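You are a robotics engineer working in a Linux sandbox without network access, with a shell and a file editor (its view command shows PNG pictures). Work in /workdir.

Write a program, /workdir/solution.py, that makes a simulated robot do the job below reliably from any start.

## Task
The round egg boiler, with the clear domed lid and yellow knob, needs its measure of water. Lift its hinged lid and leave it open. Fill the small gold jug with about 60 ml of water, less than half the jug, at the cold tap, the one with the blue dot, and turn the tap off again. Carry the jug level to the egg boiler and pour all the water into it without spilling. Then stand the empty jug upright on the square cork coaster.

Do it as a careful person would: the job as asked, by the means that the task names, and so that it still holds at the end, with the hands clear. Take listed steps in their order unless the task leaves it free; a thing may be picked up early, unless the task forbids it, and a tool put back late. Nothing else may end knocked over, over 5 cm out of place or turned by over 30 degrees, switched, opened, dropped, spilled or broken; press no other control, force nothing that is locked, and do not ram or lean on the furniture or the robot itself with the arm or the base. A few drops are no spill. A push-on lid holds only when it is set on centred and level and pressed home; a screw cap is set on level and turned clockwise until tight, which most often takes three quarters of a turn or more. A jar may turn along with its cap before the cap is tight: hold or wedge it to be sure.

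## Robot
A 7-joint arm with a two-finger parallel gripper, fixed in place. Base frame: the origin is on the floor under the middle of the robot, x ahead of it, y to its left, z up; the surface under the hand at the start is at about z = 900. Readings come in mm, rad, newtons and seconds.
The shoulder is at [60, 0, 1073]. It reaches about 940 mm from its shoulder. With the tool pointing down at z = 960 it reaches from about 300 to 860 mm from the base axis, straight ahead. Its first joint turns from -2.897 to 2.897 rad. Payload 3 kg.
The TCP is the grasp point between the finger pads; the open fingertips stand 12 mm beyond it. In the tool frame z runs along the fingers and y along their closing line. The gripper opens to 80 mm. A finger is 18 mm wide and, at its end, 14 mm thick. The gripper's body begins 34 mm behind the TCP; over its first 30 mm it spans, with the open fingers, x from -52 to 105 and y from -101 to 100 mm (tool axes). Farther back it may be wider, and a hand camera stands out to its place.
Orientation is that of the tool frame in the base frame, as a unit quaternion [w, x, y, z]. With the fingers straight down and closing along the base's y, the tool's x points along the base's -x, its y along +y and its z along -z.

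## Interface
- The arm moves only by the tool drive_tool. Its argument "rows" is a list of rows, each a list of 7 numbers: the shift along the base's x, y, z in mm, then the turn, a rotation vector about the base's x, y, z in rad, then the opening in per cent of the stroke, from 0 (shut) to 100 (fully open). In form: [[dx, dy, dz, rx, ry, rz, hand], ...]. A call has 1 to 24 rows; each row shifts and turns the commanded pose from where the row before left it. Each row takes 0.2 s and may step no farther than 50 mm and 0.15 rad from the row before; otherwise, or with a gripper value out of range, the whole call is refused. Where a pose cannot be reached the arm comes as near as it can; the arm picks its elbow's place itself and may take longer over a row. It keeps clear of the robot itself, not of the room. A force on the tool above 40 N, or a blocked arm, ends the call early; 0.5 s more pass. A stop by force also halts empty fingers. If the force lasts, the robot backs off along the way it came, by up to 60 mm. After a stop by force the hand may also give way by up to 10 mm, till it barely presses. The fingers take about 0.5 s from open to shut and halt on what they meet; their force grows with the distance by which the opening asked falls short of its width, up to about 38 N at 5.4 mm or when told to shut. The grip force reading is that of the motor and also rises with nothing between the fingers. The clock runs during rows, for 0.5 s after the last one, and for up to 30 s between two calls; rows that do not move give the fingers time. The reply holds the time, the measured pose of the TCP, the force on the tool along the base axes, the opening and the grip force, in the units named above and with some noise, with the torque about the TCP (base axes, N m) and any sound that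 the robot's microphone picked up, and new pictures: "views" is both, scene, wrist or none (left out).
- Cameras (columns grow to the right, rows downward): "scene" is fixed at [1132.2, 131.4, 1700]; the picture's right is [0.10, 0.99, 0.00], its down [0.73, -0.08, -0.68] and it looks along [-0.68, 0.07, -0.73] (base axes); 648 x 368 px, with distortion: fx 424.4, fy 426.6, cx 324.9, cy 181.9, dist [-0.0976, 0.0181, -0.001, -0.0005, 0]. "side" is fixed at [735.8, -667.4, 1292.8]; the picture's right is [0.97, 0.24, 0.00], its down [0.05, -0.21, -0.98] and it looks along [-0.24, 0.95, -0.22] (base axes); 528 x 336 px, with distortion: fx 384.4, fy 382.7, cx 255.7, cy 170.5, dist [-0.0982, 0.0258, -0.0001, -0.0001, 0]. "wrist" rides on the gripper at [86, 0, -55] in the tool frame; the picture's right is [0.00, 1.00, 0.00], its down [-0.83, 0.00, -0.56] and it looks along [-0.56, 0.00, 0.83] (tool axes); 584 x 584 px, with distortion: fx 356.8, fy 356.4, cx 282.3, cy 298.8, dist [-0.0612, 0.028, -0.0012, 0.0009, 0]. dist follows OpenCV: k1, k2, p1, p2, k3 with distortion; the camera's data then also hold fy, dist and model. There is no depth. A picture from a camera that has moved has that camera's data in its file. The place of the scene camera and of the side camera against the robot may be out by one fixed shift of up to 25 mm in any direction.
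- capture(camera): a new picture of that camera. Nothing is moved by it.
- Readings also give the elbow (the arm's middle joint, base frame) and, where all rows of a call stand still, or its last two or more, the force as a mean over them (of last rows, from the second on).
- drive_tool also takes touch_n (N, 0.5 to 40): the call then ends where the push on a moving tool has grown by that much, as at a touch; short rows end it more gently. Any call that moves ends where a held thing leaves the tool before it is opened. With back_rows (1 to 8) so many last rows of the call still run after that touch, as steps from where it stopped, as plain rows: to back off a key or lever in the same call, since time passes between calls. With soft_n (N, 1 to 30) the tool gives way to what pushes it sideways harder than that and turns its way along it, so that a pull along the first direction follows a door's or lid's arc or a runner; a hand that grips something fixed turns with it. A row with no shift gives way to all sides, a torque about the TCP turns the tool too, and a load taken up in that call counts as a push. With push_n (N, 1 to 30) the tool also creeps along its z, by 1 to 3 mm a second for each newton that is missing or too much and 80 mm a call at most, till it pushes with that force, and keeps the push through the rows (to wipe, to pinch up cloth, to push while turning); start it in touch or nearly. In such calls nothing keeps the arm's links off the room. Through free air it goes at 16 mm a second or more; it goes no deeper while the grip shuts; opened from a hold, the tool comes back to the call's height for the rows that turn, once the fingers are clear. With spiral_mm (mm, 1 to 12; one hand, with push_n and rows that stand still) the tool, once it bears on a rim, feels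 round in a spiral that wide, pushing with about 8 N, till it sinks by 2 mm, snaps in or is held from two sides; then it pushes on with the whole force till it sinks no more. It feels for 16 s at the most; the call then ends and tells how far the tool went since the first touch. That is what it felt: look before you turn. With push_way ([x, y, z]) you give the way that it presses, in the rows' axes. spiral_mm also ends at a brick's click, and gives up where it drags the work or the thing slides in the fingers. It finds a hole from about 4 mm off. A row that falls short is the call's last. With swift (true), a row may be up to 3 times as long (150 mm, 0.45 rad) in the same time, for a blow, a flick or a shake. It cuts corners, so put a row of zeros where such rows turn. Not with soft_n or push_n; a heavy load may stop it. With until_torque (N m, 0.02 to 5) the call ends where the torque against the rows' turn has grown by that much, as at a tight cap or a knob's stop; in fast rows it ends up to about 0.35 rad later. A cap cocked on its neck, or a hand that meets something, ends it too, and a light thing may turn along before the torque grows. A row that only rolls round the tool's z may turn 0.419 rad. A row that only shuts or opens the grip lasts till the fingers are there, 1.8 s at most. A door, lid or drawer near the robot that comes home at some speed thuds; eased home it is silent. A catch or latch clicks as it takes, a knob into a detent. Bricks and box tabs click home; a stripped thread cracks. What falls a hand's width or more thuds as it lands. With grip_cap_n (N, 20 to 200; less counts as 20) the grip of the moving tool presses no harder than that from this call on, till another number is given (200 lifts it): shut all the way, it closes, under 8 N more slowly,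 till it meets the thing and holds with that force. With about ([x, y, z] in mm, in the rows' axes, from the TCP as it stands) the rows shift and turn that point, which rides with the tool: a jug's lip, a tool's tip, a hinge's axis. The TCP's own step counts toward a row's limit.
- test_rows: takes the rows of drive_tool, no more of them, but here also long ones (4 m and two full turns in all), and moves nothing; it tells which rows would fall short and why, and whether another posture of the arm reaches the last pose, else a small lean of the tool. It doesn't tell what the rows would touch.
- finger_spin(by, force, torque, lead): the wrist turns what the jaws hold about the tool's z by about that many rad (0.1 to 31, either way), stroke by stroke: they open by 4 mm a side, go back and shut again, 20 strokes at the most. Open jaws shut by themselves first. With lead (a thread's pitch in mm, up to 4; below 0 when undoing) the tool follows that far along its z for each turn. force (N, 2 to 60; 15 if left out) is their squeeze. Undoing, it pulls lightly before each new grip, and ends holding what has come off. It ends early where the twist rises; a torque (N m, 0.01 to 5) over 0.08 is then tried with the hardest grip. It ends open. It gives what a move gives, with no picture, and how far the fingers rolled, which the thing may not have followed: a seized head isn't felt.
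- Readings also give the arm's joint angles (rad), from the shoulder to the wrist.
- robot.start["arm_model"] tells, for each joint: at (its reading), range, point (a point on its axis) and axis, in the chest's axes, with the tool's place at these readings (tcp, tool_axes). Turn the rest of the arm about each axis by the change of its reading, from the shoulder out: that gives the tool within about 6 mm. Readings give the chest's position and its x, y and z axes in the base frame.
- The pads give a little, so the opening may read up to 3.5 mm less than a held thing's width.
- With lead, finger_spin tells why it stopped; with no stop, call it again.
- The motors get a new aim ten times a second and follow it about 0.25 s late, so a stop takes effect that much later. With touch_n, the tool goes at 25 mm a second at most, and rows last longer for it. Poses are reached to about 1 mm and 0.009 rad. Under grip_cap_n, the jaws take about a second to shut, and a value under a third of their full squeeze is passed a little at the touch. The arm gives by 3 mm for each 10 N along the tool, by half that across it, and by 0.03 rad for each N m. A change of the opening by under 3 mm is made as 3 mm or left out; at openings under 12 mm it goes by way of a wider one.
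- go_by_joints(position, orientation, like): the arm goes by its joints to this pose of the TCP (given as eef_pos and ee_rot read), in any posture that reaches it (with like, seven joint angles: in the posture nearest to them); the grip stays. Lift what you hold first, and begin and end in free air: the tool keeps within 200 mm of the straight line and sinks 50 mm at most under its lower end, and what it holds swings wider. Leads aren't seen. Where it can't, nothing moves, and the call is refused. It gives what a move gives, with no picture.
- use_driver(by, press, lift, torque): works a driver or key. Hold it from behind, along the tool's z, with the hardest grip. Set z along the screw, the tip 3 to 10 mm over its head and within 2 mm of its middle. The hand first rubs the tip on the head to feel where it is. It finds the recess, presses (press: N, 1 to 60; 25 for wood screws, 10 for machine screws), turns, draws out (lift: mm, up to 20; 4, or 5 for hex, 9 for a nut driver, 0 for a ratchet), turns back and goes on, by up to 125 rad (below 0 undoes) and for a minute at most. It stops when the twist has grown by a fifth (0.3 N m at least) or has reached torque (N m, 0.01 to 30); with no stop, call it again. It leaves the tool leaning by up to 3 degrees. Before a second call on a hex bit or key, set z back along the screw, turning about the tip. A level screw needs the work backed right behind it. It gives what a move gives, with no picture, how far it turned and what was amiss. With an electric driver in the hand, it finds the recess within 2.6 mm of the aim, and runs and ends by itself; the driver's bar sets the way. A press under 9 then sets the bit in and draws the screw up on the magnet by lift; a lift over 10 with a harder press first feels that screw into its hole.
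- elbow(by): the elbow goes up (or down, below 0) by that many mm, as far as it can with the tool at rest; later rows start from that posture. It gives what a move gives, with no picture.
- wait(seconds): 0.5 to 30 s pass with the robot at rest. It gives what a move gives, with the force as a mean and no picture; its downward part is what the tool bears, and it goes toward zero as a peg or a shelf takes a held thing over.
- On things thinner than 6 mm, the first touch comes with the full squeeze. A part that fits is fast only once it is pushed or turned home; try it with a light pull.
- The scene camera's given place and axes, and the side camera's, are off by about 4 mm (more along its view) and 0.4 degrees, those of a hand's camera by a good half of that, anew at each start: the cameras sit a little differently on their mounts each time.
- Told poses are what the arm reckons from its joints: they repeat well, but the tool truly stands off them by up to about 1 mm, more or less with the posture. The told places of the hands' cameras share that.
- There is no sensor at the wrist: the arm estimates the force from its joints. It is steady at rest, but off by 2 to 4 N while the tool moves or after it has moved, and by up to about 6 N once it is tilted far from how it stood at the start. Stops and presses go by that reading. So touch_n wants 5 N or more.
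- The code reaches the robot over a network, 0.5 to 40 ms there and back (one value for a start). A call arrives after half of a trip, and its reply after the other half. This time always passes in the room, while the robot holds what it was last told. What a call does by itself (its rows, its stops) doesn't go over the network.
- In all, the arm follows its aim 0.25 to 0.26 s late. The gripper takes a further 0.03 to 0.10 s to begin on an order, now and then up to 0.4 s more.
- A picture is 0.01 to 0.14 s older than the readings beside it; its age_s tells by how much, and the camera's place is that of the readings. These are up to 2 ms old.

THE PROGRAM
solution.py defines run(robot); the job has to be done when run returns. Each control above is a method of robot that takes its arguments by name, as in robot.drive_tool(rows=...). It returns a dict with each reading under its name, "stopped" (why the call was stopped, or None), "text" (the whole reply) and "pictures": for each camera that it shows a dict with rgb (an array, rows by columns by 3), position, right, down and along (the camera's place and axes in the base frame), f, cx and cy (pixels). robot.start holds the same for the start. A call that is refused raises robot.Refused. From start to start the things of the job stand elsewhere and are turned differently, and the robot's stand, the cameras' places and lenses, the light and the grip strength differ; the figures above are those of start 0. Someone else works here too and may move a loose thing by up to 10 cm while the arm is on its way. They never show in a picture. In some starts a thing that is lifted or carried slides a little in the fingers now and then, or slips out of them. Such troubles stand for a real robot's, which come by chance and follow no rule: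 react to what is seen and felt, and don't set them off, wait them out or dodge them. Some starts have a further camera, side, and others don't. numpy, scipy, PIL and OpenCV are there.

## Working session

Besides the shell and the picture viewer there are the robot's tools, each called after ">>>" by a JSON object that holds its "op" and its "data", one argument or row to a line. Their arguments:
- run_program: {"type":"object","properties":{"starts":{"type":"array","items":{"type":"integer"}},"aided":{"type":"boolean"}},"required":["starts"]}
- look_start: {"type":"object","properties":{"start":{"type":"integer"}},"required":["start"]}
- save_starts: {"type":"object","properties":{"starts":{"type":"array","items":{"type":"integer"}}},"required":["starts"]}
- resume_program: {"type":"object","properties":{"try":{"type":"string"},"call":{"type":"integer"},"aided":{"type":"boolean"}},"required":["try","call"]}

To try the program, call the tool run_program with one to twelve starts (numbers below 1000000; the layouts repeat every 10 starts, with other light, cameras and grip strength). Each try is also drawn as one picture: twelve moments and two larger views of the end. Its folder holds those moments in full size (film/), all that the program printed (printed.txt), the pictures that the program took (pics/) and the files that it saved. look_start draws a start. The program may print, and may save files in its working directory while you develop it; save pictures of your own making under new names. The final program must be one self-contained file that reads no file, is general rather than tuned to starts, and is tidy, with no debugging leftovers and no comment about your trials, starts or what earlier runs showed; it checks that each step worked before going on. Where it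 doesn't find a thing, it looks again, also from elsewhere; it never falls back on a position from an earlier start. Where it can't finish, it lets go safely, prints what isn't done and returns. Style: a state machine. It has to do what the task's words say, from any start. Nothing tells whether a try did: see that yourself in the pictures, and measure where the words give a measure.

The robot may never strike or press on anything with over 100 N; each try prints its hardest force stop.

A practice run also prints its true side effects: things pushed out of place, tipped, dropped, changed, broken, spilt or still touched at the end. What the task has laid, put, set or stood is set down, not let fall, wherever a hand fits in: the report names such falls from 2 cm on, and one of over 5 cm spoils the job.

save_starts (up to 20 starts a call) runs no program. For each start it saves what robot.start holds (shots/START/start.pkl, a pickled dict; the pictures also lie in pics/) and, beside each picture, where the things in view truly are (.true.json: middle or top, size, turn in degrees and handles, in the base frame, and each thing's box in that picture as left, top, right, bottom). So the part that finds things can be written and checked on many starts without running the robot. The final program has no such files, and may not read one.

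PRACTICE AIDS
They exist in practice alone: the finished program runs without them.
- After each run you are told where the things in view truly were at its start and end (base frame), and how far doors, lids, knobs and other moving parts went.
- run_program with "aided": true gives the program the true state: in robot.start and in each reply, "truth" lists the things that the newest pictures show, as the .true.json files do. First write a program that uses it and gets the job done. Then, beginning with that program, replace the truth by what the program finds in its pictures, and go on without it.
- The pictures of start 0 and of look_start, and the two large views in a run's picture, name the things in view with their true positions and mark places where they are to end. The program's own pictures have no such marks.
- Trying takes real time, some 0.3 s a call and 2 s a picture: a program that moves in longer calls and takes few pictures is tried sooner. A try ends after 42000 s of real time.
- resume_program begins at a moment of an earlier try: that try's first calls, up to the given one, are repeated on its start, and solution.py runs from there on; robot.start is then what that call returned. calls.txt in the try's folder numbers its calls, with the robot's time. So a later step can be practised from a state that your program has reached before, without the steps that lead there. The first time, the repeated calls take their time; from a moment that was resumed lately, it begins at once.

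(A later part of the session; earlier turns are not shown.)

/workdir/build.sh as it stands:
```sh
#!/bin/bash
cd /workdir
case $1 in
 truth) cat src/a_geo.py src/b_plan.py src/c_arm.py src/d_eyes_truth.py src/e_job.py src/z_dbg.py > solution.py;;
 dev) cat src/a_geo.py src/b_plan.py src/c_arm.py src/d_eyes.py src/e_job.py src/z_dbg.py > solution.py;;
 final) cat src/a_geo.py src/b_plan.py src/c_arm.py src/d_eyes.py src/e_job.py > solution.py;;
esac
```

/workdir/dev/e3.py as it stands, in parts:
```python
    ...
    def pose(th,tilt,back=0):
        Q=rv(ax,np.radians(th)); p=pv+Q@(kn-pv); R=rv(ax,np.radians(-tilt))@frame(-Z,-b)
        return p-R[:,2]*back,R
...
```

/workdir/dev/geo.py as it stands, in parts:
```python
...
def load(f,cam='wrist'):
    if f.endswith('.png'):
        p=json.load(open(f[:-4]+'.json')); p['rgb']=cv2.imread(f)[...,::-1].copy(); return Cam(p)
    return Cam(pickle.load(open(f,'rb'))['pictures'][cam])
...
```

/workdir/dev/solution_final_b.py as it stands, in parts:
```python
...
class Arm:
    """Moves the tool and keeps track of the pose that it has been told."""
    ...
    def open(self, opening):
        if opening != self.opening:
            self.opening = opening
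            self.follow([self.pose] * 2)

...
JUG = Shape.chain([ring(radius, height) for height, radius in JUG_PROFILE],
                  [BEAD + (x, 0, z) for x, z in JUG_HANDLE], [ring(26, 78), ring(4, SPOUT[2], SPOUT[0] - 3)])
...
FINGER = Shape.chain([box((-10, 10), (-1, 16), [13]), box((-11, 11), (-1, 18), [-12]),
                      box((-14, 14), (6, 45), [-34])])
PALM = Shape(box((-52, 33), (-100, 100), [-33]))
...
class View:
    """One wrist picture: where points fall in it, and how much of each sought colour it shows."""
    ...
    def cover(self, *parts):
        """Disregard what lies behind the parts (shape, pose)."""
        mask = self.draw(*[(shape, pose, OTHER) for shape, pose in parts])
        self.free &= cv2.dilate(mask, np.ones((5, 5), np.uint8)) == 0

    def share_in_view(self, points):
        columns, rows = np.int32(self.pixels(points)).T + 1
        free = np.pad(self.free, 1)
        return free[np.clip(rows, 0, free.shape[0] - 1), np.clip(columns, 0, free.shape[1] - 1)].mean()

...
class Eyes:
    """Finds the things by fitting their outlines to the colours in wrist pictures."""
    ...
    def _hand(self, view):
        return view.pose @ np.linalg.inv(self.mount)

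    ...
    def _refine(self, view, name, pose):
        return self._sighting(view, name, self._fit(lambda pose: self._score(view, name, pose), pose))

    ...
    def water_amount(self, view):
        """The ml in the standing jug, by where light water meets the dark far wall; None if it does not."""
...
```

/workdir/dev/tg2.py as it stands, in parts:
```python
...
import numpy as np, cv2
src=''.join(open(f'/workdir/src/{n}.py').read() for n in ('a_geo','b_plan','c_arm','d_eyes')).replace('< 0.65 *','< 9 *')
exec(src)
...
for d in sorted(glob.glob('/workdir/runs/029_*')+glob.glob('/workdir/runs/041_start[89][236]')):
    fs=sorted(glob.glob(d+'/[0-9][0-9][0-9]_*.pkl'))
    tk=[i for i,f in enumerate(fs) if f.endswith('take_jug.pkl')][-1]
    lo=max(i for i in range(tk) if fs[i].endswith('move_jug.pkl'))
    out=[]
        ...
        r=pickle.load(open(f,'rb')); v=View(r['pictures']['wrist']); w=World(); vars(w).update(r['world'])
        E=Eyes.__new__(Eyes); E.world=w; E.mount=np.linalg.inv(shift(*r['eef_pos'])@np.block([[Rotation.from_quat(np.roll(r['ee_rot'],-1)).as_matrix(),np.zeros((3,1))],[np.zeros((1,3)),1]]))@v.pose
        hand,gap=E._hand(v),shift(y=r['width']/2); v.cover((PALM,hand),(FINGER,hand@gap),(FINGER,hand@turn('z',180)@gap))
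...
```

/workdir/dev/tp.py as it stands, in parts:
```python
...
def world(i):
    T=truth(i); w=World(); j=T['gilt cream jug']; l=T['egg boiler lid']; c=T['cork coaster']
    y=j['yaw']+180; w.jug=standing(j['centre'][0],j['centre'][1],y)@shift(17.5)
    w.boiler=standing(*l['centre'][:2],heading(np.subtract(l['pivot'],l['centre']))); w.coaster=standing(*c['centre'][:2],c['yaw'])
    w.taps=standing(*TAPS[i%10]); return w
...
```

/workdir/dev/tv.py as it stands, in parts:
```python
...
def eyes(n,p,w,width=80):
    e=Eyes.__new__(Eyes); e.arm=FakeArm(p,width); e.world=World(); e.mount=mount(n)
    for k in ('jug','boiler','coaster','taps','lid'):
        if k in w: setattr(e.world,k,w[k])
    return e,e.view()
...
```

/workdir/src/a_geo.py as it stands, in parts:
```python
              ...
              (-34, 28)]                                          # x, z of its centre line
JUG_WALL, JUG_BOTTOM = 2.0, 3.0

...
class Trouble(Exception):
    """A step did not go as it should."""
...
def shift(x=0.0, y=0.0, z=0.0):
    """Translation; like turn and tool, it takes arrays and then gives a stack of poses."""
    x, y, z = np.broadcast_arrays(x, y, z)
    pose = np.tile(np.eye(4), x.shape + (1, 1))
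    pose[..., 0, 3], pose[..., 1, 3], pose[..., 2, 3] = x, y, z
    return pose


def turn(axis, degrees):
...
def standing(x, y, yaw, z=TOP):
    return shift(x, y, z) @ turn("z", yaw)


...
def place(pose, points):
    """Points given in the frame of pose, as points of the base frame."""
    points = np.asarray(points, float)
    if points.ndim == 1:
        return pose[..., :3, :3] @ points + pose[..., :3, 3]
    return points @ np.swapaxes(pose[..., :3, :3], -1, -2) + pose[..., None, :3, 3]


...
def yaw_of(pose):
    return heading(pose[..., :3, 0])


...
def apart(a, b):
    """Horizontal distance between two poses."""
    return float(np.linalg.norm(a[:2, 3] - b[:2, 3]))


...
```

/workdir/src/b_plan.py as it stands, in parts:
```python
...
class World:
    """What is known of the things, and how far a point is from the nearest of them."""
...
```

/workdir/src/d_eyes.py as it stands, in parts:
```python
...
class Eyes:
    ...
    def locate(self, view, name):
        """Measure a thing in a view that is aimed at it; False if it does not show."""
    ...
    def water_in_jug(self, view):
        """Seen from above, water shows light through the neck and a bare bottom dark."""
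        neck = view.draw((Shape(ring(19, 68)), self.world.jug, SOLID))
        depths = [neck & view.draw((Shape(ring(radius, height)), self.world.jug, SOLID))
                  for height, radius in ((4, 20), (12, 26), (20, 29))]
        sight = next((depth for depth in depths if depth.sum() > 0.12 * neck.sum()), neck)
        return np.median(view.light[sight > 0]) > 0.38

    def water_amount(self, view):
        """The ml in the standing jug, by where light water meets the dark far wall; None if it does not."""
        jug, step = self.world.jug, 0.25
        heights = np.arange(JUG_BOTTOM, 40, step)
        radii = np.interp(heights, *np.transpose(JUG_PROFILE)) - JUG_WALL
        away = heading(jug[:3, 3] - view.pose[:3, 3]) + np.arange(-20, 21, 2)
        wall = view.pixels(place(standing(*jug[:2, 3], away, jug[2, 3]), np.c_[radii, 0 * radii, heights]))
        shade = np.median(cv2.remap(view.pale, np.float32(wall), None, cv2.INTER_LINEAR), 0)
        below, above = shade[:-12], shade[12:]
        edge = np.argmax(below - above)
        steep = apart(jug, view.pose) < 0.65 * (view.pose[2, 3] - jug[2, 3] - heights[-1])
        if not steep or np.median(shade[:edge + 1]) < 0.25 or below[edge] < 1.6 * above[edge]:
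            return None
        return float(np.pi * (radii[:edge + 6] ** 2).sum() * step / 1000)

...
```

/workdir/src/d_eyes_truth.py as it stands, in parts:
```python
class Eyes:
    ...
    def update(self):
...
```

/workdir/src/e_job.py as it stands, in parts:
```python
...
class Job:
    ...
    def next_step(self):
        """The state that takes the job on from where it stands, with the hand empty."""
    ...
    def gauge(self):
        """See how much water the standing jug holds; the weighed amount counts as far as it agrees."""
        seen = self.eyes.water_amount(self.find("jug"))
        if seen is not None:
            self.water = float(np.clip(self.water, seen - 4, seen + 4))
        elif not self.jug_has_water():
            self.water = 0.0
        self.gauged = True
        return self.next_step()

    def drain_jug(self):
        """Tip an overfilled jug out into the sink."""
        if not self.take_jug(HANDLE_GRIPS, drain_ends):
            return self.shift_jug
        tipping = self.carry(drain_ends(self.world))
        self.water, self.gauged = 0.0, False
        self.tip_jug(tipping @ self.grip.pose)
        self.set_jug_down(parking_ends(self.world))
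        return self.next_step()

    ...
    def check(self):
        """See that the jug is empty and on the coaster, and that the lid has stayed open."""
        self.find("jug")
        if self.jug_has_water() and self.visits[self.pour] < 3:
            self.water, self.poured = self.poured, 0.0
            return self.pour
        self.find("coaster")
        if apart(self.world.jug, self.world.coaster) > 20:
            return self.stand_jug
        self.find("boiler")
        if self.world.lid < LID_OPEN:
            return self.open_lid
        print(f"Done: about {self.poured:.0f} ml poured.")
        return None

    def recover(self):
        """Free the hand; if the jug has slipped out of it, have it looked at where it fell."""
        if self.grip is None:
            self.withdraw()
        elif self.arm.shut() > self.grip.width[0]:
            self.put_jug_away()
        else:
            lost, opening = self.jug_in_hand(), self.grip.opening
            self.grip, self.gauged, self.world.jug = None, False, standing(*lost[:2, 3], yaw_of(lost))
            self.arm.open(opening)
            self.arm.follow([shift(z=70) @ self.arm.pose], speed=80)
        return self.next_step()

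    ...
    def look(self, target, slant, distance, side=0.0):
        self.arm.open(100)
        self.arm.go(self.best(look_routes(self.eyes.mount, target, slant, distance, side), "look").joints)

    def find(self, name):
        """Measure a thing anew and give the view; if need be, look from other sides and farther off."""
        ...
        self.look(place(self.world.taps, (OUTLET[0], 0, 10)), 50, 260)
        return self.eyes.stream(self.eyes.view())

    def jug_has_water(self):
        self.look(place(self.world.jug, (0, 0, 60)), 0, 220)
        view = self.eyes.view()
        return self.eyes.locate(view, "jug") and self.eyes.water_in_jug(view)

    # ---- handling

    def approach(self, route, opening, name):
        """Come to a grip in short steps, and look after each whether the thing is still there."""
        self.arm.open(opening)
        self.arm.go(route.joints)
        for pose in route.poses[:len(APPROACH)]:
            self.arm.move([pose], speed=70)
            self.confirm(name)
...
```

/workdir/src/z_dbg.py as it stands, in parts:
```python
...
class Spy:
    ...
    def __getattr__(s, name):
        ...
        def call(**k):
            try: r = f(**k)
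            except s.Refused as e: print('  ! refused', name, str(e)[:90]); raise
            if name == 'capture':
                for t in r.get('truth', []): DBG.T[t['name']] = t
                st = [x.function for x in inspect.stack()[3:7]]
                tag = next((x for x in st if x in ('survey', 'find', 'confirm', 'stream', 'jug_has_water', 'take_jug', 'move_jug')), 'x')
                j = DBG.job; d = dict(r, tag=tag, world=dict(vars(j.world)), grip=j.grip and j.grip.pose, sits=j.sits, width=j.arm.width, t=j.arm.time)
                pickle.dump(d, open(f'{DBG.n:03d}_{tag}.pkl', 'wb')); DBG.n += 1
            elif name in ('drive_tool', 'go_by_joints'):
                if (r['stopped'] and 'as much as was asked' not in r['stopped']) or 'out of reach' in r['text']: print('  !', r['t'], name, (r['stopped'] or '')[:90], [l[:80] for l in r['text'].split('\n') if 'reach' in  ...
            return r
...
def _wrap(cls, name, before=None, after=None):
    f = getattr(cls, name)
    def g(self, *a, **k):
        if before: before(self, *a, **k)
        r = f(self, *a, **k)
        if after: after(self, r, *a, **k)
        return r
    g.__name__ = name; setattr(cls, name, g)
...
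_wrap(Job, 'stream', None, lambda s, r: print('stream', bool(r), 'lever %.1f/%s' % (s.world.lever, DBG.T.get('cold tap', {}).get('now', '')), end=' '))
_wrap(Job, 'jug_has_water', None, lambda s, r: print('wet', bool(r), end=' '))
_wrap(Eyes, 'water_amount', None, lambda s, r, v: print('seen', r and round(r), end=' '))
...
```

View /workdir/dev/m.png

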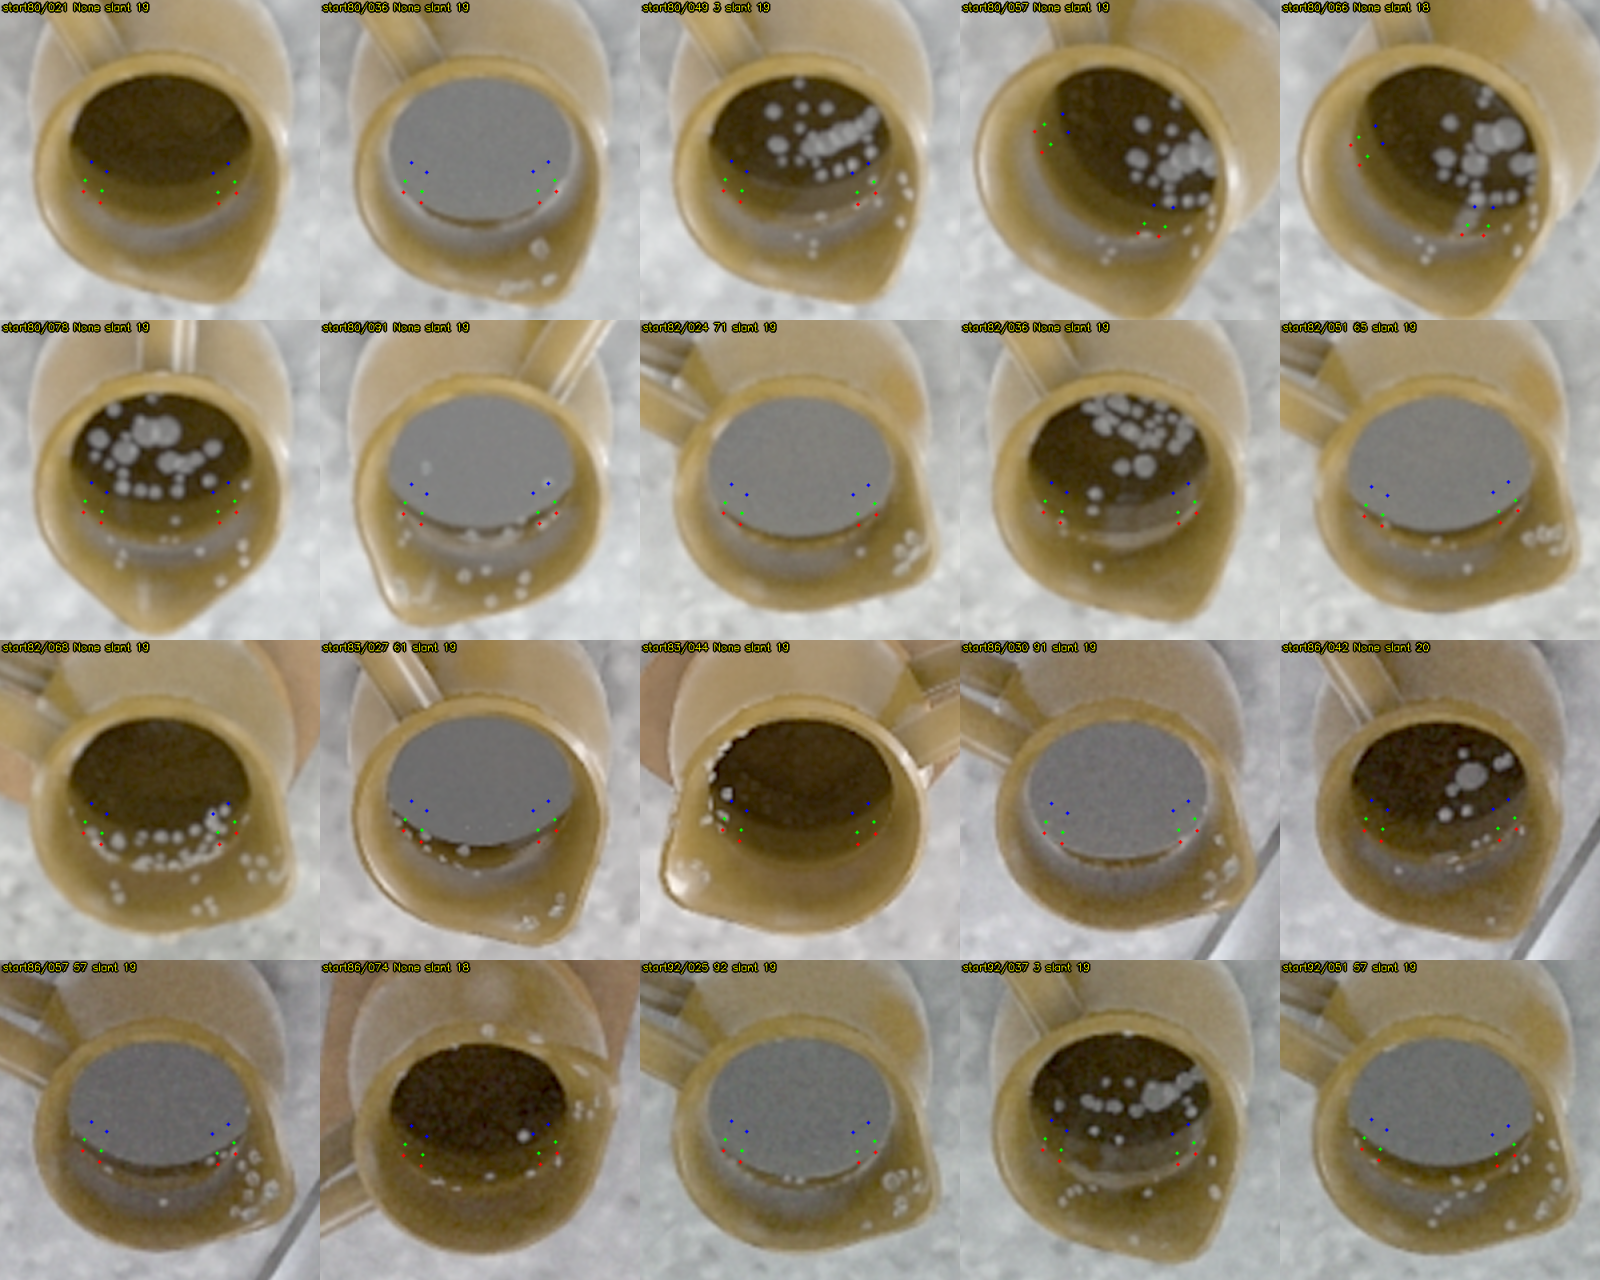

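```bash
cd /workdir; python3 - <<'E'
s=open('dev/tg2.py').read()
a=s.index("E.mount=np.linalg.inv"); b=s.index("\n",a)
s=s[:a]+"E.mount=MOUNT"+s[b:]
s=s.replace("ims=[]\n","ims=[]\nS=pickle.load(open('/workdir/shots/0/start.pkl','rb')); MOUNT=np.linalg.inv(Arm(type('R',(),{'start':S}),None).pose)@View(S['pictures']['wrist']).pose\n",1)
open('dev/tg2.py','w').write(s)
E
python3 dev/tg2.py
```

```text
029_start62 19°/301: 54  19°/300: 52  23°/209: 61  20°/181: 58  16°/157: 56  11°/133: 55
029_start69 28°/299: 69  36°/357: 74  29°/300: 69
029_start70 20°/303: 56  19°/300: 54  46°/221: None
029_start71 19°/300: 54  19°/301: 54
029_start72 19°/300: 48  24°/421: 55  25°/315: 51  19°/300: 48
029_start73 20°/301: 57  34°/348: 62  19°/300: 56  46°/221: None
029_start74 19°/300: 55  19°/300: 56  46°/221: None  17°/297: None  0°/240: None  19°/301: 53  46°/220: None
029_start75 19°/299: 67  19°/300: 65
029_start76 19°/300: 57  38°/364: 67  19°/300: 58  24°/212: 60  21°/183: 59  18°/158: 57  13°/134: 55
029_start77 19°/301: 54  25°/423: 61  19°/300: 51  47°/224: None
029_start78 19°/301: 65  26°/319: 69  19°/301: 65
029_start79 29°/300: 66  37°/361: 69  29°/300: 66
041_start82 19°/299: 66  24°/421: 76  25°/316: 71  19°/300: 63
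041_start83 19°/301: 62  34°/348: 73  19°/300: 62  46°/221: None
041_start86 19°/300: 57  37°/361: 65  19°/300: 56
041_start92 19°/300: 57  25°/315: 61  19°/299: 56
```

```bash
cd /workdir; cat > dev/tg3.py <<'E'
import sys,pickle,glob,re,os; sys.path.insert(0,'/workdir/dev')
import numpy as np, cv2
src=''.join(open(f'/workdir/src/{n}.py').read() for n in ('a_geo','b_plan','c_arm','d_eyes')).replace('< 0.65 *','< 9 *')
exec(src)
S=pickle.load(open('/workdir/shots/0/start.pkl','rb')); MOUNT=np.linalg.inv(Arm(type('R',(),{'start':S}),None).pose)@View(S['pictures']['wrist']).pose
if not os.path.exists('dev/gauge.pkl'):
  D=[]
  for d in sorted(glob.glob('/workdir/runs/02[789]_*')+glob.glob('/workdir/runs/041_start[89][26]')):
    fs=sorted(glob.glob(d+'/[0-9][0-9][0-9]_*.pkl'))
    if 'Done' not in open(d+'/printed.txt').read(): continue
    tk=[i for i,f in enumerate(fs) if f.endswith('take_jug.pkl')][-1]
    lo=max(i for i in range(tk) if fs[i].endswith('move_jug.pkl'))
    for f in fs[lo+1:tk]:
        r=pickle.load(open(f,'rb')); v=View(r['pictures']['wrist']); w=World(); vars(w).update(r['world'])
        if w.jug is None: continue
        E=Eyes.__new__(Eyes); E.world=w; E.mount=MOUNT
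        hand,gap=E._hand(v),shift(y=r['width']/2); v.cover((PALM,hand),(FINGER,hand@gap),(FINGER,hand@turn('z',180)@gap))
        if v.share_in_view(place(w.jug,JUG.points))<0.95: continue
        s=E._refine(v,'jug',w.jug); jug=s.pose
        sl=np.degrees(np.arctan2(apart(jug,v.pose),v.pose[2,3]-jug[2,3]-24)); dist=np.linalg.norm(v.pose[:3,3]-place(jug,(0,0,40)))
        if s.match>.7 and 14<sl<42: D.append((d[-2:],f,jug,sl,dist))
  pickle.dump(D,open('dev/gauge.pkl','wb'))
D=pickle.load(open('dev/gauge.pkl','rb')); R={}
walls=(2,2.5,3,3.5,4)
for k,f,jug,sl,dist in D:
    v=View(pickle.load(open(f,'rb'))['pictures']['wrist']); E=Eyes.__new__(Eyes); E.world=World(); E.world.jug=jug
    for JUG_WALL in walls: R.setdefault(JUG_WALL,[]).append(E.water_amount(v) or np.nan)
ks=np.array([d[0] for d in D]); sl=np.array([d[3] for d in D]); dist=np.array([d[4] for d in D])
print(len(D),'views',len(set(ks)),'fills')
for w in walls:
    a=np.array(R[w]); res=np.array([x-np.nanmean(a[ks==k]) for x,k in zip(a,ks)]); m=np.array([np.nanmean(a[ks==k]) for k in sorted(set(ks))])
    print(f'wall {w}: none {np.isnan(a).sum()} within-fill sd {np.nanstd(res):.1f} mean {np.nanmean(m):.1f} median {np.nanmedian(m):.1f} sd {np.nanstd(m):.1f}', ' '.join(f'[{lo}-{hi}° {"near" if n else "far"}: {np.nanmean(res[s]):+.1f} n{s.sum()} none{np.isnan(a[s]).sum()}]' for lo,hi in ((14,22),(22,31),(31,42)) for n in (1,0) for s in [(sl>=lo)&(sl<hi)&((dist<260)==n)] if s.any()))
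a=np.array(R[3]); print({k:round(float(np.nanmean(a[ks==k]))) for k in sorted(set(ks)) if np.isfinite(a[ks==k]).any()})
E
python3 dev/tg3.py 2>&1 | grep -v Warn
```

```text
  a=np.array(R[w]); res=np.array([x-np.nanmean(a[ks==k]) for x,k in zip(a,ks)]); m=np.array([np.nanmean(a[ks==k]) for k in sorted(set(ks))])
88 views 36 fills
wall 2: none 1 within-fill sd 3.4 mean 58.6 median 58.9 sd 7.0 [14-22° near: -0.7 n6 none0] [14-22° far: -2.1 n47 none1] [22-31° near: +2.1 n3 none0] [22-31° far: +2.1 n21 none0] [31-42° far: +4.3 n11 none0]
wall 2.5: none 1 within-fill sd 3.3 mean 59.0 median 59.3 sd 6.6 [14-22° near: -0.5 n6 none0] [14-22° far: -1.9 n47 none1] [22-31° near: +2.1 n3 none0] [22-31° far: +2.0 n21 none0] [31-42° far: +3.8 n11 none0]
wall 3: none 1 within-fill sd 3.2 mean 59.5 median 59.8 sd 6.4 [14-22° near: -0.5 n6 none0] [14-22° far: -1.8 n47 none1] [22-31° near: +1.6 n3 none0] [22-31° far: +2.1 n21 none0] [31-42° far: +3.4 n11 none0]
wall 3.5: none 4 within-fill sd 2.8 mean 60.2 median 60.2 sd 6.9 [14-22° near: -0.5 n6 none0] [14-22° far: -1.5 n47 none4] [22-31° near: +1.2 n3 none0] [22-31° far: +2.0 n21 none0] [31-42° far: +2.1 n11 none0]
wall 4: none 7 within-fill sd 2.8 mean 60.5 median 59.8 sd 7.2 [14-22° near: -0.4 n6 none0] [14-22° far: -1.4 n47 none7] [22-31° near: +0.9 n3 none0] [22-31° far: +1.6 n21 none0] [31-42° far: +1.8 n11 none0]
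{np.str_('40'): 64, np.str_('41'): 63, np.str_('42'): 51, np.str_('43'): 76, np.str_('44'): 62, np.str_('45'): 62, np.str_('47'): 63, np.str_('48'): 58, np.str_('49'): 48, np.str_('50'): 59, np.str_('51'): 68, np.str_('52'): 61, np.str_('53'): 49, np.str_('54'): 53, np.str_('55'): 45, np.str_('56'): 60, np.str_('57'): 60, np.str_('58'): 63, np.str_('59'): 57, np.str_('62'): 58, np.str_('64'): 51, np.str_('66'): 56, np.str_('69'): 70, np.str_('70'): 57, np.str_('71'): 56, np.str_('72'): 52, np.str_('73'): 59, np.str_('74'): 57, np.str_('75'): 64, np.str_('76'): 60, np.str_('77'): 57, np.str_('78'): 66, np.str_('79'): 65, np.str_('82'): 70, np.str_('86'): 60, np.str_('92'): 59}
```

```bash
cd /workdir; grep -l "no jug" runs/02[6-9]*/printed.txt runs/041*/printed.txt; python3 - <<'E'
p='src/e_job.py'; s=open(p).read()
a=s.index('        seen = self.eyes.water_amount(self.find("jug"))'); b=s.index('    def drain_jug(self):')
s=s[:a]+'''        first = self.eyes.water_amount(self.find("jug"))
        self.gauged = True
        seen = [amount for amount in (first, self.eyes.water_amount(self.peer(28))) if amount is not None]
        if seen:
            self.water = float(np.clip(self.water, np.mean(seen) - 2, np.mean(seen) + 2))
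        elif not self.eyes.water_in_jug(self.peer(0)):
            self.water = 0.0
        return self.next_step()

'''+s[b:]
a=s.index('    def jug_has_water(self):'); b=s.index('    # ---- handling')
s=s[:a]+'''    def peer(self, slant):
        """A close view into the standing jug."""
        self.look(place(self.world.jug, (0, 0, 60)), slant, 220)
        view = self.eyes.view()
        if not self.eyes.locate(view, "jug"):
            raise Trouble("cannot see into the jug")
        return view

'''+s[b:]
s=s.replace('if self.jug_has_water() and self.visits[self.pour] < 3:','if self.eyes.water_in_jug(self.peer(0)) and self.visits[self.pour] < 3:')
s=s.replace('''            self.grip, self.gauged, self.world.jug = None, False, standing(*lost[:2, 3], yaw_of(lost))
''','''            self.grip, self.world.jug = None, standing(*lost[:2, 3], yaw_of(lost))
            self.gauged = self.gauged and not self.water
''')
assert 'jug_has_water' not in s
open(p,'w').write(s)
p='src/a_geo.py'; s=open(p).read(); s=s.replace('JUG_WALL, JUG_BOTTOM = 2.0, 3.0','JUG_WALL, JUG_BOTTOM = 3.0, 3.0'); open(p,'w').write(s)
p='src/d_eyes.py'; s=open(p).read(); s=s.replace('< 0.65 * (view.pose','< 0.85 * (view.pose'); open(p,'w').write(s)
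p='src/z_dbg.py'; s=open(p).read(); s=s.replace("_wrap(Job, 'jug_has_water', None, lambda s, r:","_wrap(Eyes, 'water_in_jug', None, lambda s, r, v:").replace("'jug_has_water'","'peer'"); open(p,'w').write(s)
E
./build.sh dev; sed -n '/    def gauge/,/    def pour/p' src/e_job.py
```

```text
runs/041_start80/printed.txt
    def gauge(self):
        """See how much water the standing jug holds; the weighed amount counts as far as it agrees."""
        first = self.eyes.water_amount(self.find("jug"))
        self.gauged = True
        seen = [amount for amount in (first, self.eyes.water_amount(self.peer(28))) if amount is not None]
        if seen:
            self.water = float(np.clip(self.water, np.mean(seen) - 2, np.mean(seen) + 2))
        elif not self.eyes.water_in_jug(self.peer(0)):
            self.water = 0.0
        return self.next_step()

    def drain_jug(self):
        """Tip an overfilled jug out into the sink."""
        if not self.take_jug(HANDLE_GRIPS, drain_ends):
            return self.shift_jug
        tipping = self.carry(drain_ends(self.world))
        self.water, self.gauged = 0.0, False
        self.tip_jug(tipping @ self.grip.pose)
        self.set_jug_down(parking_ends(self.world))
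        return self.next_step()

    def shut_tap(self):
        """Turn the lever back to its stop, harder each time, and see that the water has stopped."""
        attempt = self.visits[self.shut_tap]
        self.turn_lever(0, push=min(30, 8 * attempt))
        self.running = self.stream()
        self.tap_open = self.running or (self.world.lever > 4 and attempt < 3)
        return self.next_step()

    def pour(self):
```

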